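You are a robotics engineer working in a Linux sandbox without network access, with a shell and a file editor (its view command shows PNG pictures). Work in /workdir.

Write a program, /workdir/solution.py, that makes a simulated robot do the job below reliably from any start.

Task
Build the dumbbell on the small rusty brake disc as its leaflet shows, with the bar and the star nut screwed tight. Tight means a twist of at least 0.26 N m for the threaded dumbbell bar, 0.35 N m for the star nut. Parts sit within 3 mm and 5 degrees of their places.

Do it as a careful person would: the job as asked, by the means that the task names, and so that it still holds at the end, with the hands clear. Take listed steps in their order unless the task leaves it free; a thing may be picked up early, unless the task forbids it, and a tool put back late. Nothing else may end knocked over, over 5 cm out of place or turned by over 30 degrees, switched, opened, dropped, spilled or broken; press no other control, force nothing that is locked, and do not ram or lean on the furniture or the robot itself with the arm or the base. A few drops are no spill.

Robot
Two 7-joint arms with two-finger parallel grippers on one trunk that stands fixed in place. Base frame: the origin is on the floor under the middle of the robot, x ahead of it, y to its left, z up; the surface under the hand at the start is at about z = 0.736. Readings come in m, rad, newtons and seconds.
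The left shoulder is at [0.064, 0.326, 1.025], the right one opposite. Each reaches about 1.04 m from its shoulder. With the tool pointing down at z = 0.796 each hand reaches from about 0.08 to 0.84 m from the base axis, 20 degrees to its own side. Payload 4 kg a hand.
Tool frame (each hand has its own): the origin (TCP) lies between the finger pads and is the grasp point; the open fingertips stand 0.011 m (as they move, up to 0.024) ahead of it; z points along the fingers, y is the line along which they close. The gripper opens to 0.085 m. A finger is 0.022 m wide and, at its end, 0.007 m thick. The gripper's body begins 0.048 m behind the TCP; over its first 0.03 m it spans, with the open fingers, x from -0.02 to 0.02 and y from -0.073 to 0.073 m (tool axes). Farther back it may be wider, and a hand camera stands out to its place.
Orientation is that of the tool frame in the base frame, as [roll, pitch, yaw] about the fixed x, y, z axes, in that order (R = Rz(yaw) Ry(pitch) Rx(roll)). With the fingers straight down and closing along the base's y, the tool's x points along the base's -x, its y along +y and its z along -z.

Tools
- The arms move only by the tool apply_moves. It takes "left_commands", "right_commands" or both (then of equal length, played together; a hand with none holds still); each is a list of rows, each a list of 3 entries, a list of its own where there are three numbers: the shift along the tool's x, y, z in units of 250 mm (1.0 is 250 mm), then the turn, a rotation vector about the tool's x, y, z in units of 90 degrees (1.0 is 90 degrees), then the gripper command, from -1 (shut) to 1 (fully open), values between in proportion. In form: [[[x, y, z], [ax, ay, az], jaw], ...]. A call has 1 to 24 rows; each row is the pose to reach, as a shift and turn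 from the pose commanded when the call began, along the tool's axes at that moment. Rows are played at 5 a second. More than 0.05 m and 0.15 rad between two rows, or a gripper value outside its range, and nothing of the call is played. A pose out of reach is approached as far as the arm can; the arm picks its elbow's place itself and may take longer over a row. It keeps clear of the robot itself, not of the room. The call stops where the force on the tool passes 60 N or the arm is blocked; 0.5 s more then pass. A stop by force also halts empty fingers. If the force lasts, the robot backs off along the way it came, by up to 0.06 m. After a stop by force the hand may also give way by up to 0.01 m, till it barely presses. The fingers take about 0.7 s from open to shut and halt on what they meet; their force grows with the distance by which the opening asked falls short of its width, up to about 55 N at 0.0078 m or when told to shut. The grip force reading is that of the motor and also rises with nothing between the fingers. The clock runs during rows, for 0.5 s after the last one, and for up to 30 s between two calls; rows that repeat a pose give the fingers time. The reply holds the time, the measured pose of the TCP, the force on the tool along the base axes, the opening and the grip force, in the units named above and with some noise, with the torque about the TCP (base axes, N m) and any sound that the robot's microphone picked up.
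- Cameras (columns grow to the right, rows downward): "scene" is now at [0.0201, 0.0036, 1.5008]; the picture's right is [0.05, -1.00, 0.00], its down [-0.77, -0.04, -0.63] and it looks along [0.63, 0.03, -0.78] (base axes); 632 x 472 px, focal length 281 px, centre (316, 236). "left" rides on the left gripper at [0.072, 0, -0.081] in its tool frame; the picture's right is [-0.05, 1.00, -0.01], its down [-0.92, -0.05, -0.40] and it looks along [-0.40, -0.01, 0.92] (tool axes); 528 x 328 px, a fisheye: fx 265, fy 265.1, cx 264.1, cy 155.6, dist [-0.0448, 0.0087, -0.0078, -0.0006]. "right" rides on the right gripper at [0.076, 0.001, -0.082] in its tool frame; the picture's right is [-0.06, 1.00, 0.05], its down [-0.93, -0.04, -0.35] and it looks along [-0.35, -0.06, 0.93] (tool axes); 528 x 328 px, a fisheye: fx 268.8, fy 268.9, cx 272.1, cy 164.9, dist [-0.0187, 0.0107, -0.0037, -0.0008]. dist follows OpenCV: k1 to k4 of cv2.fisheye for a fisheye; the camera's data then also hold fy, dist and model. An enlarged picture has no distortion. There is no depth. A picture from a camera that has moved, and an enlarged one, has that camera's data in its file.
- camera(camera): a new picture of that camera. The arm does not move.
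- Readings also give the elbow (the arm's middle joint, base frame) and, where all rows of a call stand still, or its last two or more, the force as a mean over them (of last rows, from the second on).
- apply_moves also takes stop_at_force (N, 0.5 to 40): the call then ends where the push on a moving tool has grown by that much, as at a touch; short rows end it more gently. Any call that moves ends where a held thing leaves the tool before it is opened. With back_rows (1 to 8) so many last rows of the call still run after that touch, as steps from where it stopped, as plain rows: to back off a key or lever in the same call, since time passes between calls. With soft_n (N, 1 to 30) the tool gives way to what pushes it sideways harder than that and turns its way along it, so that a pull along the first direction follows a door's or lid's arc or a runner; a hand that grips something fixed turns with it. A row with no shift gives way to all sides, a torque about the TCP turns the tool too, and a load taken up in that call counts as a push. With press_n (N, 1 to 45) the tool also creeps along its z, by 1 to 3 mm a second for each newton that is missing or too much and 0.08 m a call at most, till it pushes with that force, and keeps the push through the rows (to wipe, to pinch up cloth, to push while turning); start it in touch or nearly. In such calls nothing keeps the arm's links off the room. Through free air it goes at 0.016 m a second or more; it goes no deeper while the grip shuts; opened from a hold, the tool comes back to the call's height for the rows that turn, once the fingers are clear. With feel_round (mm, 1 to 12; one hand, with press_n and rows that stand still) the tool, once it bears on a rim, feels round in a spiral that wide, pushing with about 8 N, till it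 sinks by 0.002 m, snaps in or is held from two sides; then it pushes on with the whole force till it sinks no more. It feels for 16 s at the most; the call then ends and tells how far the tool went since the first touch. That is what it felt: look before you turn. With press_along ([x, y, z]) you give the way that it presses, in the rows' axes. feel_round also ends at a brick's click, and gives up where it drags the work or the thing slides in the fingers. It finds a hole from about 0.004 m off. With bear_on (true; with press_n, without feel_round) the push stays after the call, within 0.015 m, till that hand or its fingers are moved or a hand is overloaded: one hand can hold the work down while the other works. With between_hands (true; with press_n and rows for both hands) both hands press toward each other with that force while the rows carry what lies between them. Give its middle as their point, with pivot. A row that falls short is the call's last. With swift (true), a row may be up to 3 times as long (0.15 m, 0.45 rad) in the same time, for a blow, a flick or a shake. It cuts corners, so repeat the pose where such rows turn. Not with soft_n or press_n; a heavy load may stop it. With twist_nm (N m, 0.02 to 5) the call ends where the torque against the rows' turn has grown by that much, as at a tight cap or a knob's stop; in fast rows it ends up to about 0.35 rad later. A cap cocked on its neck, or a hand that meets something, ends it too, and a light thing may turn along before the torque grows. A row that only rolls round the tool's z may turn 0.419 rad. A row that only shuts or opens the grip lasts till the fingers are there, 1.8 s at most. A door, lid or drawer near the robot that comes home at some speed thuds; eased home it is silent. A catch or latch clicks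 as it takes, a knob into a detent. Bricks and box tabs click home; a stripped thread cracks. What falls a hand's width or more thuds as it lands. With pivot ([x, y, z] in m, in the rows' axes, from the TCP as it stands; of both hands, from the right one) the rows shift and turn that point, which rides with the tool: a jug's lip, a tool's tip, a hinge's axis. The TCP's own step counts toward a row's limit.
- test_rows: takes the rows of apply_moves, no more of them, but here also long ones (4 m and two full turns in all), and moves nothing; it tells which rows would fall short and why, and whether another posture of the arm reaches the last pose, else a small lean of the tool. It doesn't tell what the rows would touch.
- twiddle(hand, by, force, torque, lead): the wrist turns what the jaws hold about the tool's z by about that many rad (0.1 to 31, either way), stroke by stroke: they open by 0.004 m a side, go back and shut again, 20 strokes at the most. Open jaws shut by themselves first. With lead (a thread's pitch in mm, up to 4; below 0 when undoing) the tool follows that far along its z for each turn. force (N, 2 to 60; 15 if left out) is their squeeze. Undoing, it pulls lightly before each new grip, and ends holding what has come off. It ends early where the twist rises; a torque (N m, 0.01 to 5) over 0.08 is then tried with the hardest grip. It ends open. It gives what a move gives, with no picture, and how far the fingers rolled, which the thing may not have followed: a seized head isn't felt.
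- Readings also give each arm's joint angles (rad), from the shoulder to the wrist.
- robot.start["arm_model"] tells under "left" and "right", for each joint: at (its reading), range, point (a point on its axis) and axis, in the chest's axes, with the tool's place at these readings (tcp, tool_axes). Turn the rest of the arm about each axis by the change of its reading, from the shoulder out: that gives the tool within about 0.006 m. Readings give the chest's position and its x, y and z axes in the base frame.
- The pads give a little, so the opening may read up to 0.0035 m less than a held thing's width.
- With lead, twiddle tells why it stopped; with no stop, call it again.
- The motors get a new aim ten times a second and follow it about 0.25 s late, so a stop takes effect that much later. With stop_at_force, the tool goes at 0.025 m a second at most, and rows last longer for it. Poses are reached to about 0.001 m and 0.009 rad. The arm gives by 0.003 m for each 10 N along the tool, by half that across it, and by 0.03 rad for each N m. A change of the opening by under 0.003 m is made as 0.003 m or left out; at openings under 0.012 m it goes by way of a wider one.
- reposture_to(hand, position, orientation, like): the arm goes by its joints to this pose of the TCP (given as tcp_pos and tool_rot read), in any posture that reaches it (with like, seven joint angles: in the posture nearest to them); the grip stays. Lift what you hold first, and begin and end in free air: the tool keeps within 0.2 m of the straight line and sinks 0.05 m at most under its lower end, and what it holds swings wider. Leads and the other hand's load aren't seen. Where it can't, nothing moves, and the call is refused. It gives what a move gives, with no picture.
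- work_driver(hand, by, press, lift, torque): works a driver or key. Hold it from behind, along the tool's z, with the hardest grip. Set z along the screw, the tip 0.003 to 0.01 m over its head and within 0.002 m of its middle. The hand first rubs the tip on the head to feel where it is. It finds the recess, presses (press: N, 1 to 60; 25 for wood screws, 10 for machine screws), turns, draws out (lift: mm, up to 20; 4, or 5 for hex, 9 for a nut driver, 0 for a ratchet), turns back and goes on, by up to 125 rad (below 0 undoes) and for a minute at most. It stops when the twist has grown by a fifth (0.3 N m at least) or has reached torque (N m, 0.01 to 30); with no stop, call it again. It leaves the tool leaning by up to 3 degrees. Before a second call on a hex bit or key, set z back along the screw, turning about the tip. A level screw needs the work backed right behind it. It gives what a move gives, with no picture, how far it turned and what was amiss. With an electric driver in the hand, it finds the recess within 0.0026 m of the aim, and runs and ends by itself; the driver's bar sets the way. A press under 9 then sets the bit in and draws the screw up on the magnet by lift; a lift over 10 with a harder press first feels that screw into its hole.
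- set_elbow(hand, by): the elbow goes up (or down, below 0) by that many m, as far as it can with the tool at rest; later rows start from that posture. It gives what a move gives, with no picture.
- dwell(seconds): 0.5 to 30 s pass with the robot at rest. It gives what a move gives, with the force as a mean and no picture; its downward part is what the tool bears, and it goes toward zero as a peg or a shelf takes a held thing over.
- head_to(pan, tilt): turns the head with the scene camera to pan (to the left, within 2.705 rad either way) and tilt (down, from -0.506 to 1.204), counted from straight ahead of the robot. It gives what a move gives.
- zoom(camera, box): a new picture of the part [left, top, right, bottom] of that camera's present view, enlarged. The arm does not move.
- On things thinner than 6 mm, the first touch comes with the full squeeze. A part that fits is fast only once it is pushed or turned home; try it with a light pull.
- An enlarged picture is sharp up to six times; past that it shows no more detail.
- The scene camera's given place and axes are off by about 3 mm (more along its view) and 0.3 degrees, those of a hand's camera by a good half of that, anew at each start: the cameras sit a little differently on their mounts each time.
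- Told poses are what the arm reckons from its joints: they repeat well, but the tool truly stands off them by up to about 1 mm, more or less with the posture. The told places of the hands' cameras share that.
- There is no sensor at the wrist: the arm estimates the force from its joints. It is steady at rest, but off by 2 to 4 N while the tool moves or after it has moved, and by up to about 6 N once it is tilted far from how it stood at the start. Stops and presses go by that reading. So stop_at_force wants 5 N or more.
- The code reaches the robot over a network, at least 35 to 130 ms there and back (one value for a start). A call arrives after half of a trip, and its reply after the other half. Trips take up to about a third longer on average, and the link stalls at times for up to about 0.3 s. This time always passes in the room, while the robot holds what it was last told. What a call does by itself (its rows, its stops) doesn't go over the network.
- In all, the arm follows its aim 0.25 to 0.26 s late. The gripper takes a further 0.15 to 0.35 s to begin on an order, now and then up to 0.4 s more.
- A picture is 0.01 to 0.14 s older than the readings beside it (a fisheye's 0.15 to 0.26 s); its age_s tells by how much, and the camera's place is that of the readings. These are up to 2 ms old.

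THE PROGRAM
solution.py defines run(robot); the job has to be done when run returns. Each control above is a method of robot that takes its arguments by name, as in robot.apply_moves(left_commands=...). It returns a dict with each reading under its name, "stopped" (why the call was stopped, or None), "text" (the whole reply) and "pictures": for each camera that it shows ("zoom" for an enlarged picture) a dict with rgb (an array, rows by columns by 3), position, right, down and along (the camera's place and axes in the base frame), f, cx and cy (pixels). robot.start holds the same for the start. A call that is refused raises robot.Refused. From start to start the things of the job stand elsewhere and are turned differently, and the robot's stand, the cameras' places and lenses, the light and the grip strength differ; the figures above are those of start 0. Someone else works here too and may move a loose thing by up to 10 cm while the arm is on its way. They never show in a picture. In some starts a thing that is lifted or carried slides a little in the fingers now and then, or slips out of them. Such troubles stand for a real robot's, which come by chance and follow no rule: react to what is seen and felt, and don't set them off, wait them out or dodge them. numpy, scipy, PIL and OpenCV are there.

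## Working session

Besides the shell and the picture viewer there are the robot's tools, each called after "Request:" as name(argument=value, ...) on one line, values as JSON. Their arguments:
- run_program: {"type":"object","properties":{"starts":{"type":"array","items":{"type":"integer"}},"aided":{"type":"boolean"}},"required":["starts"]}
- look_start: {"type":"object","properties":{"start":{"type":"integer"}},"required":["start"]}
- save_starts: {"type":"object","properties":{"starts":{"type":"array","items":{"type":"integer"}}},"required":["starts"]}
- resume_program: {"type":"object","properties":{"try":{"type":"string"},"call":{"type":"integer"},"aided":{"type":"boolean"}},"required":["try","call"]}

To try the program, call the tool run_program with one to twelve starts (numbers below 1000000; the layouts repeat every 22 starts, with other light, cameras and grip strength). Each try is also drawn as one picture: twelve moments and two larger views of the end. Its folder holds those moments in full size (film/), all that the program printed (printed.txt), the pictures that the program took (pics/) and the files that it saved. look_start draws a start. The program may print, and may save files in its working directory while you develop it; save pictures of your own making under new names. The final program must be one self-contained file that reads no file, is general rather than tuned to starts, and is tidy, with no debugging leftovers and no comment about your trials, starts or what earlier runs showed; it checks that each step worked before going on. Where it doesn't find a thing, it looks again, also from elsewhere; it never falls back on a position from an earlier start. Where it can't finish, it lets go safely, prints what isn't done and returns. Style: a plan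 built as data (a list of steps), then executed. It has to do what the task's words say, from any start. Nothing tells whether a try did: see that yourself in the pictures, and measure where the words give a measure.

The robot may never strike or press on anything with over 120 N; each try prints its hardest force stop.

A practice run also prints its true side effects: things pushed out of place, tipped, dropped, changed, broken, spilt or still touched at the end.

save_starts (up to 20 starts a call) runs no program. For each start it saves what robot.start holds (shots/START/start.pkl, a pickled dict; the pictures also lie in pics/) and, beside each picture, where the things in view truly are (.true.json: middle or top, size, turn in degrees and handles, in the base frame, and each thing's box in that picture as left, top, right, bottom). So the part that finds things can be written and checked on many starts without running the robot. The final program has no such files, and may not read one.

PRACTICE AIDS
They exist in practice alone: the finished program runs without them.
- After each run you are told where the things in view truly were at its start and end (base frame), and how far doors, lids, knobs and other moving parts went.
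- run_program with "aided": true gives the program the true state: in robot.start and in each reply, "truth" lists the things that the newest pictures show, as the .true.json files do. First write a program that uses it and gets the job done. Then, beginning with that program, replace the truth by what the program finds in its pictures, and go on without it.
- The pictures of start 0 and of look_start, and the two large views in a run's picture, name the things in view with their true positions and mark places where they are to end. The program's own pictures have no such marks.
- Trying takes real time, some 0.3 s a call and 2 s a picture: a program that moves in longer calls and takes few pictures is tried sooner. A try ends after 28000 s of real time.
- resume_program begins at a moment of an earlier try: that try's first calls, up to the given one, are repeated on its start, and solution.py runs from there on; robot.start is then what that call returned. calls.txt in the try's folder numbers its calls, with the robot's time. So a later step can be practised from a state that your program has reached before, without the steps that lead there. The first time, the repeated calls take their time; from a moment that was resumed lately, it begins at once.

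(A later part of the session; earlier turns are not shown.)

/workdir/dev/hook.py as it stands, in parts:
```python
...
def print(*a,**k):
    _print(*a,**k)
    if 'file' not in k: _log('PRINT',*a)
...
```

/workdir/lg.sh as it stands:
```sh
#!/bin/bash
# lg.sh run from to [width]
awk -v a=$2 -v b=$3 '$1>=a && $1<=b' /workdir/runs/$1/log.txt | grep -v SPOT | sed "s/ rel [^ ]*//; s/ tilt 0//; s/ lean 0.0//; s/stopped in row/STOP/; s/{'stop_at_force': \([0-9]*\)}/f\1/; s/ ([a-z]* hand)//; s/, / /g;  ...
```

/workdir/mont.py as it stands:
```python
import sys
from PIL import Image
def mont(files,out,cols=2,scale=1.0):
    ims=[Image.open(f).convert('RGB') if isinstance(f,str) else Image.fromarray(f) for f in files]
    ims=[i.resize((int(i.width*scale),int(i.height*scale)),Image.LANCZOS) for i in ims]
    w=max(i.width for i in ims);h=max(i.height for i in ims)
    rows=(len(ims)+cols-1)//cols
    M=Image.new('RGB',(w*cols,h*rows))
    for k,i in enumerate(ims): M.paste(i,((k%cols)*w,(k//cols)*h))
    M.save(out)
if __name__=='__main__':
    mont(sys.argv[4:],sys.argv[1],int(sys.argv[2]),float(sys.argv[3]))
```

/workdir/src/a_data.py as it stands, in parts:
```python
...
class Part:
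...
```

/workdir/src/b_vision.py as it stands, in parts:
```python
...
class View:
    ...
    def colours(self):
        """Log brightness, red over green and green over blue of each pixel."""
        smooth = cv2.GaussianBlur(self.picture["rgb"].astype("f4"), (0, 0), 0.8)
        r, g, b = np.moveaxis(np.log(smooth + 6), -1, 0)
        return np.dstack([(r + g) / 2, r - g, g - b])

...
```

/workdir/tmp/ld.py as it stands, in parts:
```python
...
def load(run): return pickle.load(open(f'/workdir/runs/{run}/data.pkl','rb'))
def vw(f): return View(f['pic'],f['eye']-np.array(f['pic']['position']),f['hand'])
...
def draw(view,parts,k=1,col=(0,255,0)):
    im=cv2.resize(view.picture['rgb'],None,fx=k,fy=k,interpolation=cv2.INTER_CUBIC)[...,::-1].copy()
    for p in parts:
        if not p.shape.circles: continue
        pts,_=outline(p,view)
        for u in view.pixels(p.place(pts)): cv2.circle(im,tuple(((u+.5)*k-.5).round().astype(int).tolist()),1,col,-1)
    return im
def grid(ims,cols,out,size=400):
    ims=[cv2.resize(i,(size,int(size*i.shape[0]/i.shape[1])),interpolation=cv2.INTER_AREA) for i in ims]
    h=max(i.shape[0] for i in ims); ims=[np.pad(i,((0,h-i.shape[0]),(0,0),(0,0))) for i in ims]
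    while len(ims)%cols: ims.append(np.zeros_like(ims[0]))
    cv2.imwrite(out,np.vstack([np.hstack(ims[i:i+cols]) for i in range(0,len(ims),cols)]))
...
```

```bash
cd /workdir && ./lg.sh 020_start8 391 489 170
```

```text
391 FIT survey head grey disc m 0.37 moved [-0.3 0.3 0.0] err [-1.2 0.8 0.0] yaw -106.0
391 JOB 0.2s star nut left [756.6 287.0 739.2] heading 0.17 0 open 73.2
392 mv l 727.5 2 [0.4204 0.39 1.1501] 0.0 F [1.0 3.2 0.3] Mz -0.34 w 0.0736 0.0 
393 FIT from_head head grey disc m 0.40 moved [1.7 -0.4 0.0] err [0.4 0.4 0.0] yaw -106.0
394 mv l 730.1 8 [0.4402 0.0905 1.0824] -0.19 F [0.8 2.9 0.9] Mz -0.21 w 0.0736 0.1 
395 mv l 731.7 5 [0.4441 0.0162 1.0453] -0.231 F [-0.2 2.9 1.6] Mz -0.17 w 0.0736 0.1 
396 FIT sight hand washer m 0.73 moved [0.9 -2.1 0.0] err [-0.4 -0.3 -0.4] yaw -28.0
397 mv l 734.1 8 [0.5175 0.2233 1.0463] 0.115 F [0.4 0.2 0.4] Mz -0.29 w 0.0736 0.0 
398 mv l 736.3 8 [0.5602 0.2648 0.8098] 0.173 F [0.0 0.8 2.1] Mz -0.13 w 0.0736 0.0 
399 mv l 737.5 3 [0.6778 0.2777 0.8119] 0.173 F [-1.4 1.4 1.1] Mz -0.29 w 0.0736 0.0 
400 mv l 739.2 4 [0.7569 0.2873 0.8116] 0.173 F [0.3 3.7 1.3] Mz -0.32 w 0.0736 0.0 
401 FIT sight hand star nut m 0.55 moved [1.1 -2.1 0.0] err [-0.4 -1.0 0.2] yaw -140.0
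402 mv l 740.7 3 [0.7566 0.285 0.8116] 0.173 F [1.1 3.7 1.5] Mz -0.29 w 0.0736 0.0 
403 mv l 743.4 2 f10 [0.7579 0.2853 0.7608] 0.182 F [1.3 2.7 1.8] Mz -0.16 w 0.0736 0.1 
404 mv l 744.6 3 [0.7579 0.285 0.762] 0.173 F [1.6 3.1 0.2] Mz -0.28 w 0.0736 0.0 
405 mv l 746.7 2 [0.7578 0.285 0.7618] 0.173 F [1.6 3.1 0.2] Mz -0.25 w 0.0553 31.7 
406 JUMP star nut [[0.758 0.285 0.749]] -> [0.748 0.289 0.749] hand 0.08
406 mv l 748.2 8 [0.6964 0.2803 0.8116] 0.174 F [0.9 2.0 0.9] Mz -0.29 w 0.0 0.0 STOP 5: the held thing left the tool; the commanded pose is now the 
407 mv l 750.0 2 [0.6961 0.2804 0.8118] 0.174 F [0.3 2.7 0.0] Mz -0.29 w 0.0733 0.1 
408 mv l 752.2 8 [0.5196 0.2603 0.8394] 0.173 F [1.6 2.0 -1.2] Mz -0.28 w 0.0733 0.0 
409 mv l 754.4 8 [0.5193 0.2316 1.0456] 0.131 F [0.2 3.3 0.4] Mz -0.24 w 0.0733 0.1 
410 mv l 756.6 8 [0.5026 0.001 1.0443] -0.238 F [1.7 3.1 1.0] Mz -0.34 w 0.0733 0.0 
411 mv l 758.8 8 [0.4343 0.1602 1.0983] -0.142 F [0.7 -0.4 -1.1] Mz -0.38 w 0.0733 0.1 
412 mv l 760.8 6 [0.4242 0.3322 1.1385] -0.036 F [0.7 0.6 0.0] Mz -0.23 w 0.0733 0.1 
413 mv l 762.2 4 [0.4198 0.3895 1.1492] 0.002 F [0.9 1.0 1.4] Mz -0.29 w 0.0733 0.1 
415 FIT survey head grey disc m 0.37 moved [0.1 0.1 0.0] err [-1.2 0.9 0.0] yaw -106.0
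415 PRINT fit star nut: the left hand did not get there (STOP 5: the held thing left the tool; the commanded pose is now the measured one)
417 FIT survey head grey disc m 0.37 moved [-0.0 -0.1 0.0] err [-1.2 0.8 0.0] yaw -106.0
417 JOB 0.2s star nut left [747.1 289.5 739.2] heading 0.09 0 open 73.2
418 FIT from_head head grey disc m 0.40 moved [1.8 -0.4 0.0] err [0.6 0.4 0.0] yaw -106.0
419 mv l 766.9 8 [0.4396 0.0935 1.083] -0.227 F [-0.4 2.0 1.2] Mz -0.2 w 0.0733 0.1 
420 mv l 769.3 5 [0.4449 0.0172 1.0454] -0.276 F [1.8 1.5 0.9] Mz -0.18 w 0.0733 0.0 
421 FIT sight hand washer m 0.73 moved [0.8 -2.3 0.0] err [-0.4 -0.5 -0.4] yaw -28.0
422 mv l 771.8 8 [0.5172 0.2234 1.046] 0.033 F [-0.7 0.7 -0.4] Mz -0.42 w 0.0733 0.1 
423 mv l 774.0 8 [0.5574 0.2653 0.8103] 0.092 F [1.0 2.5 1.0] Mz -0.25 w 0.0733 0.1 
424 mv l 775.3 3 [0.6708 0.2798 0.8117] 0.084 F [-0.8 2.3 -0.2] Mz -0.17 w 0.0733 0.0 
425 mv l 776.8 4 [0.7478 0.2893 0.8109] 0.084 F [-0.6 2.3 -0.5] Mz -0.38 w 0.0733 0.0 
426 FIT sight hand star nut m 0.56 moved [0.4 -1.3 0.0] err [-0.4 -0.8 0.2] yaw -145.0
427 mv l 778.3 3 [0.7476 0.2884 0.8108] 0.092 F [-0.5 2.8 -0.2] Mz -0.33 w 0.0733 0.0 
428 mv l 780.9 2 f10 [0.7474 0.2882 0.7604] 0.084 F [0.9 2.0 2.0] Mz -0.06 w 0.0733 0.0 
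429 mv l 783.0 2 [0.7476 0.2884 0.7608] 0.084 F [0.0 1.7 0.4] Mz -0.19 w 0.0553 31.1 
430 JUMP star nut [[0.748 0.289 0.749]] -> [0.606 0.269 0.749] hand 0.07
430 mv l 785.5 8 [0.5761 0.2669 0.8113] 0.085 F [0.7 0.8 1.0] Mz -0.24 w 0.0411 1.5 STOP 8: the held thing left the tool; the commanded pose is now the 
431 mv l 787.1 5 [0.6905 0.2816 0.8106] 0.086 F [-1.0 1.0 1.3] Mz -0.2 w 0.0 19.5 
432 mv l 788.5 4 [0.7469 0.29 0.8113] 0.087 F [-0.7 0.5 0.4] Mz -0.32 w 0.0 19.5 
433 mv l 789.7 3 [0.7481 0.2887 0.7909] 0.087 F [-1.0 1.8 -0.6] Mz -0.12 w 0.0 19.0 
434 mv l 791.6 1 f10 [0.7473 0.288 0.7637] 0.087 F [-2.1 1.2 6.8] Mz -0.26 w 0.0 19.5 
435 mv l 792.5 1 f12 [0.7474 0.2877 0.7637] 0.08 F [-4.9 1.1 11.8] Mz -0.25 w 0.0 18.9 
436 mv l 794.7 2 [0.7478 0.2879 0.7628] 0.079 F [0.7 0.7 1.4] Mz -0.17 w 0.0736 0.0 
437 mv l 796.9 8 [0.6041 0.2715 0.8044] 0.089 F [1.6 2.2 0.8] Mz -0.19 w 0.0736 0.0 
438 mv l 799.3 8 [0.5201 0.2592 0.9572] 0.088 F [-0.3 1.8 -0.6] Mz -0.28 w 0.0736 0.0 
439 mv l 801.6 8 [0.511 0.1155 1.0447] -0.117 F [0.8 2.6 0.1] Mz -0.33 w 0.0736 0.0 
440 mv l 803.8 8 [0.4427 0.0481 1.0728] -0.259 F [0.5 0.3 1.1] Mz -0.2 w 0.0736 0.0 
441 mv l 806.0 8 [0.4272 0.2762 1.124] -0.082 F [0.6 -0.8 -0.9] Mz -0.35 w 0.0736 0.0 
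442 mv l 807.8 6 [0.4206 0.3894 1.1507] -0.003 F [0.5 1.4 0.6] Mz -0.26 w 0.0736 0.1 
444 FIT survey head grey disc m 0.37 moved [0.0 0.0 0.0] err [-1.2 0.8 0.0] yaw -106.0
444 PRINT fit star nut: the left hand did not get there (STOP 8: the held thing left the tool; the commanded pose is now the measured one)
446 FIT survey head grey disc m 0.37 moved [0.2 0.1 0.0] err [-1.0 0.9 0.0] yaw -106.0
446 JOB 0.2s star nut left [604.0 270.0 739.2] heading 0.21 0 open 73.2
447 FIT from_head head grey disc m 0.41 moved [1.4 -0.5 0.0] err [0.4 0.4 0.0] yaw -106.0
448 mv l 811.8 8 [0.4401 0.0889 1.0814] -0.173 F [0.7 1.3 1.0] Mz -0.29 w 0.0736 0.0 
449 mv l 813.4 5 [0.4447 0.0151 1.0462] -0.215 F [0.9 2.1 0.1] Mz -0.25 w 0.0736 0.0 
450 FIT sight hand washer m 0.73 moved [0.6 -2.0 0.0] err [-0.3 -0.1 -0.4] yaw -28.0
451 mv l 816.0 8 [0.5179 0.2242 1.0448] 0.15 F [-0.3 0.5 0.0] Mz -0.19 w 0.0736 0.1 
452 mv l 818.2 8 [0.5492 0.2637 0.8108] 0.204 F [0.6 2.0 0.6] Mz -0.07 w 0.0736 0.0 
453 mv l 819.7 4 [0.6039 0.2702 0.8118] 0.213 F [-0.5 2.5 0.5] Mz -0.29 w 0.0736 0.0 
454 FIT sight hand star nut m 0.58 moved [1.7 -1.2 0.0] err [-0.3 -0.3 0.2] yaw -136.0
455 mv l 821.1 3 [0.6057 0.2679 0.8119] 0.239 F [-0.4 2.9 0.6] Mz -0.36 w 0.0736 0.0 
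456 mv l 823.8 2 f10 [0.6055 0.2692 0.7607] 0.245 F [1.7 2.1 2.1] Mz -0.25 w 0.0736 0.0 
457 mv l 825.9 2 [0.6054 0.2692 0.7607] 0.246 F [1.7 2.2 2.1] Mz -0.24 w 0.0553 31.6 
458 mv l 828.1 8 [0.5202 0.2595 0.8995] 0.213 F [0.8 1.7 -1.4] Mz -0.22 w 0.0553 32.3 
459 JUMP star nut [[0.52 0.26 0.888]] -> [0.627 0.222 0.749] tilt 180 hand 0.32
459 mv l 830.6 8 [0.514 0.1733 1.0442] 0.063 F [1.2 1.3 0.9] Mz -0.24 w 0.0 13.9 STOP 8: the held thing left the tool; the commanded pose is now the ['heard: thud']
460 mv l 832.8 2 [0.514 0.1731 1.0445] 0.063 F [1.3 1.3 1.2] Mz -0.24 w 0.0736 0.0 
461 mv l 835.0 8 [0.5029 0.002 1.0447] -0.22 F [0.9 2.2 -0.2] Mz -0.23 w 0.0736 0.0 
462 mv l 837.2 8 [0.4335 0.1597 1.0976] -0.133 F [0.8 -0.8 0.4] Mz -0.18 w 0.0736 0.1 
463 mv l 839.0 6 [0.4242 0.3322 1.1377] -0.03 F [1.4 0.3 0.7] Mz -0.14 w 0.0736 0.1 
464 mv l 840.4 4 [0.4198 0.3896 1.1493] 0.001 F [0.6 0.2 0.3] Mz -0.29 w 0.0736 0.1 
466 FIT survey head grey disc m 0.37 moved [-0.3 -0.3 0.0] err [-1.2 0.6 0.0] yaw -106.0
466 PRINT fit star nut: the left hand did not get there (STOP 8: the held thing left the tool; the commanded pose is now the measured one)
468 FIT survey head grey disc m 0.37 moved [0.2 0.3 0.0] err [-1.0 0.9 0.0] yaw -106.0
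468 JOB 0.1s star nut left [625.4 222.5 739.2] heading -0.94 0 open 73.2
469 FIT from_head head grey disc m 0.41 moved [1.5 -0.6 0.0] err [0.5 0.3 0.0] yaw -106.0
470 mv l 845.4 8 [0.456 0.0837 1.0763] -0.708 F [0.9 2.3 -0.1] Mz -0.19 w 0.0736 0.1 
471 mv l 847.5 4 [0.4607 0.0434 1.0444] -0.792 F [0.6 1.5 1.1] Mz -0.23 w 0.0736 0.0 
472 FIT sight hand washer m 0.74 moved [0.5 -1.8 0.0] err [-0.5 0.1 -0.4] yaw -28.0
473 mv l 850.0 8 [0.5197 0.2199 1.0459] -0.943 F [0.4 0.6 0.0] Mz -0.1 w 0.0736 0.0 
474 mv l 852.2 7 [0.556 0.2226 0.8099] -0.943 F [0.1 0.9 1.9] Mz -0.11 w 0.0736 0.0 
475 mv l 853.6 4 [0.6247 0.2224 0.8116] -0.943 F [-0.8 2.6 1.2] Mz -0.23 w 0.0736 0.1 
476 FIT sight hand star nut m 0.69 moved [1.0 -0.4 0.0] err [-0.6 0.1 0.2] tilt 180 yaw 37.0
477 mv l 855.0 3 [0.6272 0.2224 0.8118] -0.832 F [-0.2 2.4 1.0] Mz -0.36 w 0.0736 0.2 
478 mv l 857.7 2 f10 [0.6252 0.2216 0.7605] -0.841 F [0.4 2.3 0.6] Mz -0.26 w 0.0736 0.1 
479 mv l 858.9 3 [0.6272 0.2219 0.7619] -0.841 F [-0.1 2.1 -1.1] Mz -0.22 w 0.0736 0.2 
480 mv l 861.0 2 [0.6272 0.2219 0.7619] -0.841 F [0.2 2.2 -0.9] Mz -0.19 w 0.0556 32.1 
481 mv l 862.5 8 [0.5782 0.2213 0.811] -0.939 F [1.4 3.0 0.6] Mz -0.27 w 0.0168 2.1 STOP 4: the held thing left the tool; the commanded pose is now the 
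482 mv l 864.5 2 [0.578 0.2213 0.8108] -0.941 F [0.9 3.2 0.5] Mz -0.28 w 0.0736 0.0 
483 mv l 866.7 8 [0.5196 0.2204 0.929] -0.941 F [0.4 0.5 -0.8] Mz -0.18 w 0.074 0.2 
484 mv l 868.9 8 [0.5117 0.1102 1.0438] -0.869 F [0.4 2.6 1.9] Mz -0.24 w 0.074 0.0 
485 mv l 871.1 8 [0.4575 0.0743 1.0734] -0.729 F [1.0 1.7 -1.5] Mz -0.12 w 0.074 0.1 
486 mv l 873.3 8 [0.4293 0.3032 1.129] -0.195 F [0.4 0.0 1.8] Mz -0.1 w 0.074 0.1 
487 mv l 875.0 5 [0.4203 0.3895 1.1511] -0.002 F [0.1 1.0 0.4] Mz -0.26 w 0.074 0.1 
489 FIT survey head grey disc m 0.37 moved [-0.2 -0.3 0.0] err [-1.3 0.6 0.0] yaw -106.0
489 PRINT fit star nut: the left hand did not get there (STOP 4: the held thing left the tool; the commanded pose is now the measured one)
489 PRINT Not done: fit star nut screw star nut
```

```bash
cd /workdir && python - <<'E'
import glob,re,collections
st=collections.defaultdict(lambda:[0,0])
for f in sorted(glob.glob('runs/0*/log.txt')):
    L=open(f).read().split('\n'); seq=[]; cur=None; gf=0
    for l in L[:3000]:
        m=re.match(r'\d+ JOB \S+ (.*?) (left|right) .* heading \S+ (\S+)',l)
        if m: cur=[m[1],m[2][0],False,None]; seq.append(cur)
        m=re.search(r' w (\S+) (\S+) ',l)
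        if m and cur and float(m[1])>0.015 and float(m[2])>20 and cur[3] is None: cur[3]=round(float(m[2]))
        if cur and 'PRINT' in l and ('left the tool' in l or 'slipped' in l): cur[2]=True
    seq=[s for s in seq if s[3]]
    print(f[5:-8],' '.join(f"{s[0][:4]}{s[1]}{'!' if s[2] else ''}" for s in seq), np.median([s[3] for s in seq]) if 0 else [s[3] for s in seq][:1])
    for s in seq: st[s[0]][0]+=1; st[s[0]][1]+=s[2]
print(dict(st))
E
```

```text
Traceback (most recent call last):
  File "<stdin>", line 9, in <module>
ValueError: could not convert string to float: 'q'
```

```bash
cd /workdir && cat > tmp/slips.py <<'E'
import glob,re,collections,sys
st=collections.defaultdict(lambda:[0,0])
for f in sorted(glob.glob(sys.argv[1]+'/log.txt')):
    L=open(f).read().split('\n'); seq=[]; cur=None; gf=0
    for l in L[:3000]:
        m=re.match(r'\d+ JOB \S+ (.*?) (left|right) .* heading \S+ (\S+)',l)
        if m: cur=[m[1],m[2][0],False,None]; seq.append(cur)
        m=re.search(r' w ([0-9.]+) ([0-9.]+) ',l)
        if m and cur and float(m[1])>0.015 and float(m[2])>20 and cur[3] is None: cur[3]=round(float(m[2]))
        if cur and 'PRINT' in l and ('left the tool' in l or 'slipped' in l): cur[2]=True
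    seq=[s for s in seq if s[3]]
    print(f[5:-8],' '.join(f"{s[0][:4]}{s[1].upper()}{'!' if s[2] else ''}" for s in seq), [s[3] for s in seq][:1])
    for s in seq: st[s[0]][0]+=1; st[s[0]][1]+=s[2]
print(dict(st))
E
python tmp/slips.py 'runs/0*'
```

```text
014_start0  []
014_start1  []
015_start0  []
015_start1  []
016_start0  []
016_start1  []
017_start1  []
018_start2 barL sproR [49]
018_start3 barL [65]
018_start4 barL sproR guarR gripR guarR sproR! sproR greyL washR starL [70]
018_start5 barL [64]
019_start1 barL sproR guarR gripR guarR sproR greyL washR starL starL starL starL [38]
019_start10 barL sproR guarL gripR guarR sproL greyL washR starL! [32]
019_start11 barR sproR guarR guarR gripR guarR guarR sproR greyL washR starL starL starL starL [56]
019_start2 barL sproR guarL gripR guarR! guarR sproR greyL washR starL! [49]
019_start3 barL sproL guarR gripR guarL guarL sproR greyL greyL greyL [64]
019_start5 barL sproR guarR gripR guarL sproR greyL washR starL! starL [65]
019_start6 barL sproR guarR gripR guarR sproR greyL! greyL washR! washR starL [71]
019_start7 barL [69]
019_start8 barL sproR guarR gripR guarR sproR greyL washR! washR starL [32]
019_start9 barL sproL guarR gripR guarR sproR greyL washR starL [78]
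020_start10 barL sproR guarR gripR guarR sproL greyL washR starL [32]
020_start2 barL sproR! sproR guarL! guarL gripR guarR [49]
020_start22 barL sproR guarR gripL! [85]
020_start23 barL sproR guarR gripR guarR sproR greyL washR starL [90]
020_start25 barL sproL guarR gripR guarL sproR greyL washR starL [70]
020_start26  []
020_start27 barL barL sproR guarR gripR guarL sproR greyL washR starL [51]
020_start28 barL sproR guarR gripR guarR sproR greyL washR starL [34]
020_start31 barL [42]
020_start33 barL sproR guarR gripL guarR sproR greyL washR starL [34]
020_start7 barL [70]
020_start8 barL sproR guarR gripR guarR sproR greyL! greyL washR starL! starL! starL! starL! [32]
{'bar': [26, 0], 'sprocket': [39, 2], 'guard': [42, 2], 'grip': [19, 1], 'grey disc': [21, 2], 'washer': [18, 2], 'star nut': [26, 7]}
```

```bash
cd /workdir
cat > tmp/df.py <<'E'
exec(open('/workdir/tmp/ld.py').read())
ims=[]
for run,n in (('020_start2',284),('020_start22',191)):
    V=[v for v in load(run)['views'] if not v['hand']]
    print([v['n'] for v in V], V[0]['pic']['rgb'].shape)
    a=vw(V[1]); b=vw([v for v in V if v['n']<=n][-1])
    d=np.linalg.norm((a.colours()-b.colours())*(1,2,2),axis=-1)
    ims+=[b.picture['rgb'][...,::-1], np.dstack([np.clip(d*400,0,255).astype('u1')]*3)]
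grid(ims,2,'/workdir/tmp/a.png',800)
E
python tmp/df.py
```

```text
[18, 32, 59, 118, 138, 140, 170, 192, 194, 222, 252, 284, 301, 303, 321, 323, 339, 341, 358] (472, 1015, 3)
[18, 32, 59, 108, 139, 170, 191, 193, 230, 232, 256, 258, 282] (472, 1027, 3)
```

View /workdir/tmp/a.png

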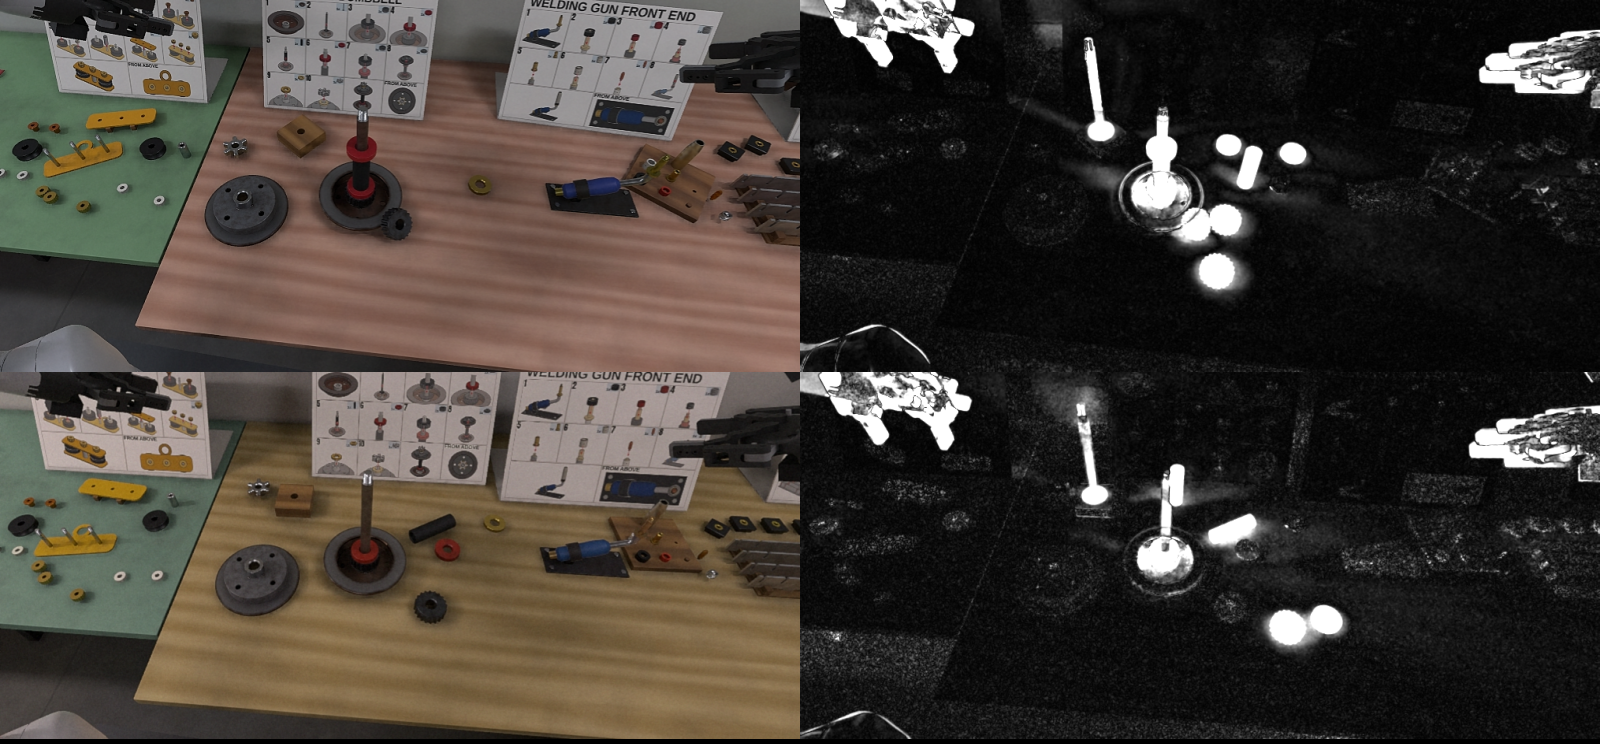

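```bash
cd /workdir; grep -E "SPOT" runs/020_start26/log.txt | head -3 | cut -c1-700; ./lg.sh 020_start27 33 59 150 | grep -E "FIT|PRINT"; cat > tmp/x.py <<'E'
exec(open('/workdir/tmp/ld.py').read())
V=load('020_start26')['views']; v=V[1]
im=draw(vw(v),[Part(**p) for p in v['loose']])
cv2.imwrite('tmp/a.png',np.clip(im*1.3,0,255).astype('u1'))
E
python tmp/x.py
```

```text
18 SPOT 1.8s [('grey disc', [530.8, 218.7], 0.56, '[-2.2, 0.7, -1.7]'), ('bar', [762.2, 58.6], 0.54, '[-4.8, -0.4, -1.8]'), ('grip', [680.4, -89.3], 0.68, '[-3.6, 2.7, -1.7]'), ('sprocket', [528.9, -206.6], 0.57, '[-3.1, 5.4, -1.7]'), ('sprocket', [541.8, -118.9], 0.51, '[-3.2, 4.1, -1.7]'), ('guard', [749.5, -230.9], 0.58, '[-4.5, 3.1, -1.7]'), ('guard', [733.9, -119.0], 0.27, '[-4.1, 2.0, -1.7]'), ('washer', [441.8, -192.8], 0.36, '[-2.2, 4.2, -1.7]'), ('star nut', [580.4, 377.0], 0.52, '[-1.6, -1.0, -1.7]'), ('block', [762.2, 58.6], 0.0, '')]
32 SPOT 1.8s [('grey disc', [531.3, 218.6], 0.58, '[-1.7, 0.6, -1.5]'), ('bar', [662.0, -439.7], 0.21, '[-105.0, -498.7, -1.6]'), ('grip', [680.6, -89.1], 0.68, '[-3.4, 2.9, -1.5]'), ('sprocket', [528.6, -206.8], 0.51, '[-3.4, 5.2, -1.5]'), ('sprocket', [542.2, -118.7], 0.49, '[-2.8, 4.3, -1.5]'), ('guard', [749.7, -231.1], 0.58, '[-4.3, 2.9, -1.5]'), ('guard', [733.9, -118.4], 0.27, '[-4.1, 2.6, -1.5]'), ('washer', [441.1, -192.5], 0.36, '[-2.9, 4.5, -1.5]'), ('star nut', [580.5, 377.0], 0.51, '[-1.5, -1.0, -1.5]'), ('block', [662.0, -439.7], 0.0, '')]
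51 SPOT 1.6s [('grey disc', [531.2, 218.5], 0.58, '[-1.8, 0.5, -1.5]'), ('bar', [662.0, -439.6], 0.21, '[-105.0, -498.6, -1.6]'), ('grip', [680.7, -89.2], 0.68, '[-3.3, 2.8, -1.5]'), ('sprocket', [528.7, -206.5], 0.51, '[-3.3, 5.5, -1.5]'), ('sprocket', [542.4, -118.9], 0.49, '[-2.6, 4.1, -1.5]'), ('guard', [749.6, -230.9], 0.59, '[-4.4, 3.1, -1.5]'), ('guard', [733.9, -119.0], 0.27, '[-4.1, 2.0, -1.5]'), ('washer', [442.1, -192.9], 0.34, '[-1.9, 4.1, -1.5]'), ('star nut', [580.4, 376.8], 0.52, '[-1.6, -1.2, -1.5]'), ('block', [662.0, -439.6], 0.0, '')]
34 FIT from_head head rim m 0.58 moved [-0.4 -0.1 0.0] err [-0.4 2.0 -0.7] yaw -88.0
37 FIT sight hand hub m 0.70 moved [-2.1 -1.3 0.0] err [-2.1 0.8 -0.7] yaw -88.0
41 FIT sight hand bar tip m 0.41 moved [-5.1 0.6 -0.0] err [-0.8 0.1 -0.8] yaw 14.0
48 FIT from_head head rim m 0.45 moved [-4.8 -1.3 0.0] err [-5.1 0.7 -0.7] yaw -88.0
59 FIT survey head rim m 0.59 moved [-0.5 -0.3 0.0] err [-0.6 1.7 -0.7] yaw -88.0
59 FIT find head grey disc m 0.63 moved [-2.0 -1.5 0.0] err [-2.0 2.5 -0.7] yaw -120.0
59 FIT find head grey disc m 0.08 moved [1.2 -14.8 0.0] err [-182.8 273.2 -0.7] yaw -120.0
59 FIT find head bar m 0.52 moved [4.0 0.0 0.0] err [4.0 -1.0 -0.8] yaw 14.0
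59 FIT find head bar m 0.12 moved [6.0 -4.0 0.0] err [-318.0 -253.0 -0.8] yaw 14.0
59 FIT find head bar m 0.15 moved [-6.9 2.0 0.0] err [-242.9 -191.0 -0.8] yaw 14.0
59 FIT find head bar m 0.08 moved [26.8 -10.7 0.0] err [-393.2 392.3 -0.8] yaw 14.0
59 FIT find head grip m 0.76 moved [12.0 -0.9 0.0] err [-1.0 -0.9 -0.7] yaw -81.0
59 FIT find head grip m 0.14 moved [2.4 -13.7 0.0] err [-206.6 -73.7 -0.7] yaw -81.0
59 FIT find head grip m 0.22 moved [-23.0 10.6 0.0] err [-316.0 -105.4 -0.7] yaw -81.0
59 FIT find head grip m 0.18 moved [-8.9 23.8 0.0] err [-177.9 -316.2 -0.7] yaw -81.0
59 PRINT fit bar: the rusty disc has been moved
```

View /workdir/tmp/a.png

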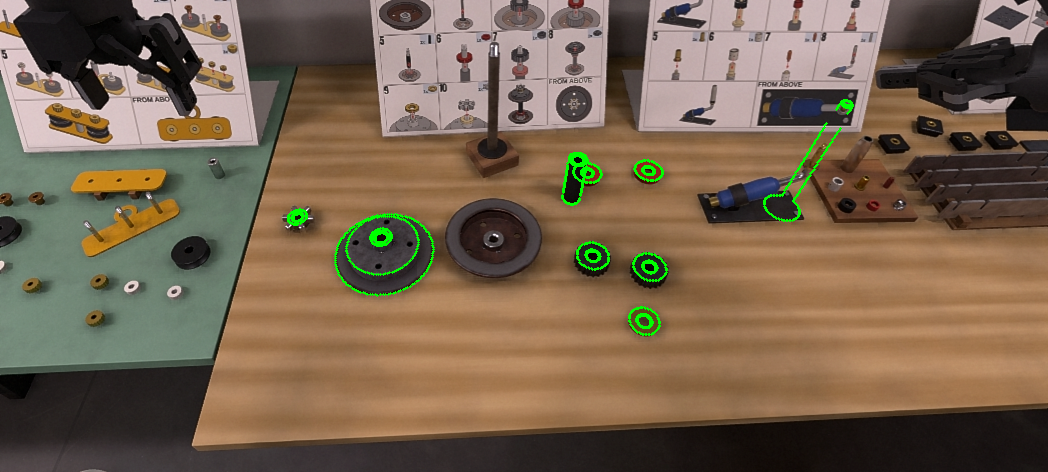

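```bash
cd /workdir && awk '$1==18||$1==32' runs/020_start26/log.txt | grep "head bar"; cat tmp/sv3.py; cat tmp/sv.py | head -40
```

```text
18 FIT find head bar m 0.23 moved [2.2, -7.8, 0.0] lean 0.0 err [-104.8, -498.8, -1.8] tilt 0 yaw -72.0
18 FIT find head bar m 0.15 moved [-5.1, 0.8, 0.0] lean 0.0 err [-240.1, -174.2, -1.8] tilt 0 yaw -72.0
18 FIT find head bar m 0.10 moved [8.6, -6.6, 0.0] lean 0.0 err [-454.4, -641.6, -1.8] tilt 0 yaw -72.0
18 FIT find head bar m 0.62 moved [-1.8, -1.4, 0.0] lean 0.0 err [-4.8, -0.4, -1.8] tilt 0 yaw -72.0
32 FIT find head bar m 0.23 moved [2.0, -7.7, 0.0] lean 0.0 err [-105.0, -498.7, -1.6] tilt 0 yaw -72.0
32 FIT find head bar m 0.13 moved [-6.3, 2.8, 0.0] lean 0.0 err [-253.3, -260.2, -1.6] tilt 0 yaw -72.0
32 FIT find head bar m 0.14 moved [-5.0, 1.5, 0.0] lean 0.0 err [-240.0, -173.5, -1.6] tilt 0 yaw -72.0
32 FIT find head bar m 0.09 moved [8.8, -8.1, 0.0] lean 0.0 err [-454.2, -643.1, -1.6] tilt 0 yaw -72.0
exec(open('/workdir/tmp/ld.py').read())
import collections
from scipy.ndimage import binary_opening
st=collections.defaultdict(list); fl=collections.defaultdict(list); pres=collections.defaultdict(list); ab=collections.defaultdict(list)
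for run in sorted(glob.glob(sys.argv[1])):
    cl=np.zeros((len(Bench.XS),len(Bench.YS)),'f4'); barred=False
    for i,f in enumerate(load(run[5:])['views']):
        if i in(0,2,4,6): continue
        v=vw(f); base=Part(**f['base']); built=[base]+[Part(kd,base.at(z),base.unit) for kd,z in f['stack']]
        waiting=[s['part'] for s in PLAN if s['do']=='fit'][len(f['stack']):]
        B=Bench(v,base.foot[2],base.unit,base); found=[]
        for k in (k for k in SHAPES if k in waiting):
            n=waiting.count(k); P=B.find(k,n+1,built+found,barred); good=0
            for p in P:
                t=tr(f['truth'],k,p.foot)[0]; e=np.linalg.norm(t-p.foot) if t is not None else 9
                if e>.012: fl[k,bool(f['hand'])].append(p.match); 
                else: st[k,bool(f['hand'])].append(p.match); found.append(p); good+=1
                if e>.012 and p.match>.2: print(run,i,'false',k,mm(p.foot[:2]),round(p.match,2))
            if good<n: print(run,i,'missing',k,bool(f['hand']))
        if not f['hand']: cl=B.clutter(built,found,cl); barred=cl>0 if len(found)==len(waiting) else barred
for k,v in st.items(): print(k,np.percentile(v,[0,5,50,100]).round(2),'false',np.round(sorted(fl[k])[-3:],2))
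import sys,glob,json,pickle,time; sys.path[:0]=['.']
exec(open('src/a_data.py').read()+open('src/b_vision.py').read())
from mont import mont
np.set_printoptions(precision=2,suppress=True,linewidth=150)
NAME={'rusty disc':'rusty','grey disc':'grey','bar':'threaded','grip':'dumbbell grip','sprocket':'timing','guard':'hand g','washer':'thick brass','star nut':'star'}
def draw(view,parts,gamma=.6):
    im=(255*(view.picture['rgb']/255.)**gamma).astype('u1')
    for p in parts:
        for u in view.pixels(p.place(outline(p,view)[0])): cv2.circle(im,tuple(np.round(u).astype(int)),0,(0,255,255),-1)
    return im
def test(tag,pic,T,stat):
    v=View(pic); d=find_rusty_disc(v); known=[d]; e0=d.foot[:2]-T[0]['centre'][:2]; B=Bench(v,BENCH_GUESS,d.unit); bad=[]
    stat.setdefault('rusty disc',[]).append((d.match,0,np.linalg.norm(e0)*1e3))
    for k,n in(('grey disc',1),('bar',1),('grip',1),('sprocket',2),('guard',2),('washer',1),('star nut',1)):
        f=B.find(k,n+1,known); tt=[t['centre'][:2] for t in T if t['name'].startswith(NAME[k])]
        if len(f)<len(tt): bad.append(k+' missing')
        for p in f[:n]:
            e=min([np.linalg.norm(p.foot[:2]-e0-t) for t in tt]+[9])
            if e>.008: bad.append((k,round(e,3),round(p.match,2)))
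            else: stat.setdefault(k,[]).append((p.match,f[n].match if len(f)>n else 0,e*1e3))
        known+=f[:n]
    if bad or np.linalg.norm(e0)>.02: print(tag,e0*1e3,round(d.unit*170/T[0]['size'][0],3),bad)
    return v,known,B
if __name__=='__main__':
    stat={}; ims=[]; t=time.time()
    for s in(1,2,3):
        D=pickle.load(open(f'runs/003_start{s}/data.pkl','rb')); v,known,B=test(s,D['wide'],D['truth'],stat)
        ims+=[draw(v,known),cv2.resize((np.sqrt(B.clutter(known)/.3)*255).astype('u1')[::-1,::-1],None,fx=2,fy=2)]
    mont(ims[2:4],'tmp/c.png',2,1); print(time.time()-t)
    for k,x in stat.items(): print(k,np.min(x,0)[0].round(2),np.max(x,0)[1:])
    stat={}
    for f in sorted(glob.glob('shots/*/start.pkl')):
        test(f[6:-10],pickle.load(open(f,'rb'))['pictures']['scene'],json.load(open(f[:-9]+'pics/000_scene.true.json'))['things'],stat)
    for k,x in stat.items(): print(k,np.min(x,0)[0].round(2),np.max(x,0)[1:])
```

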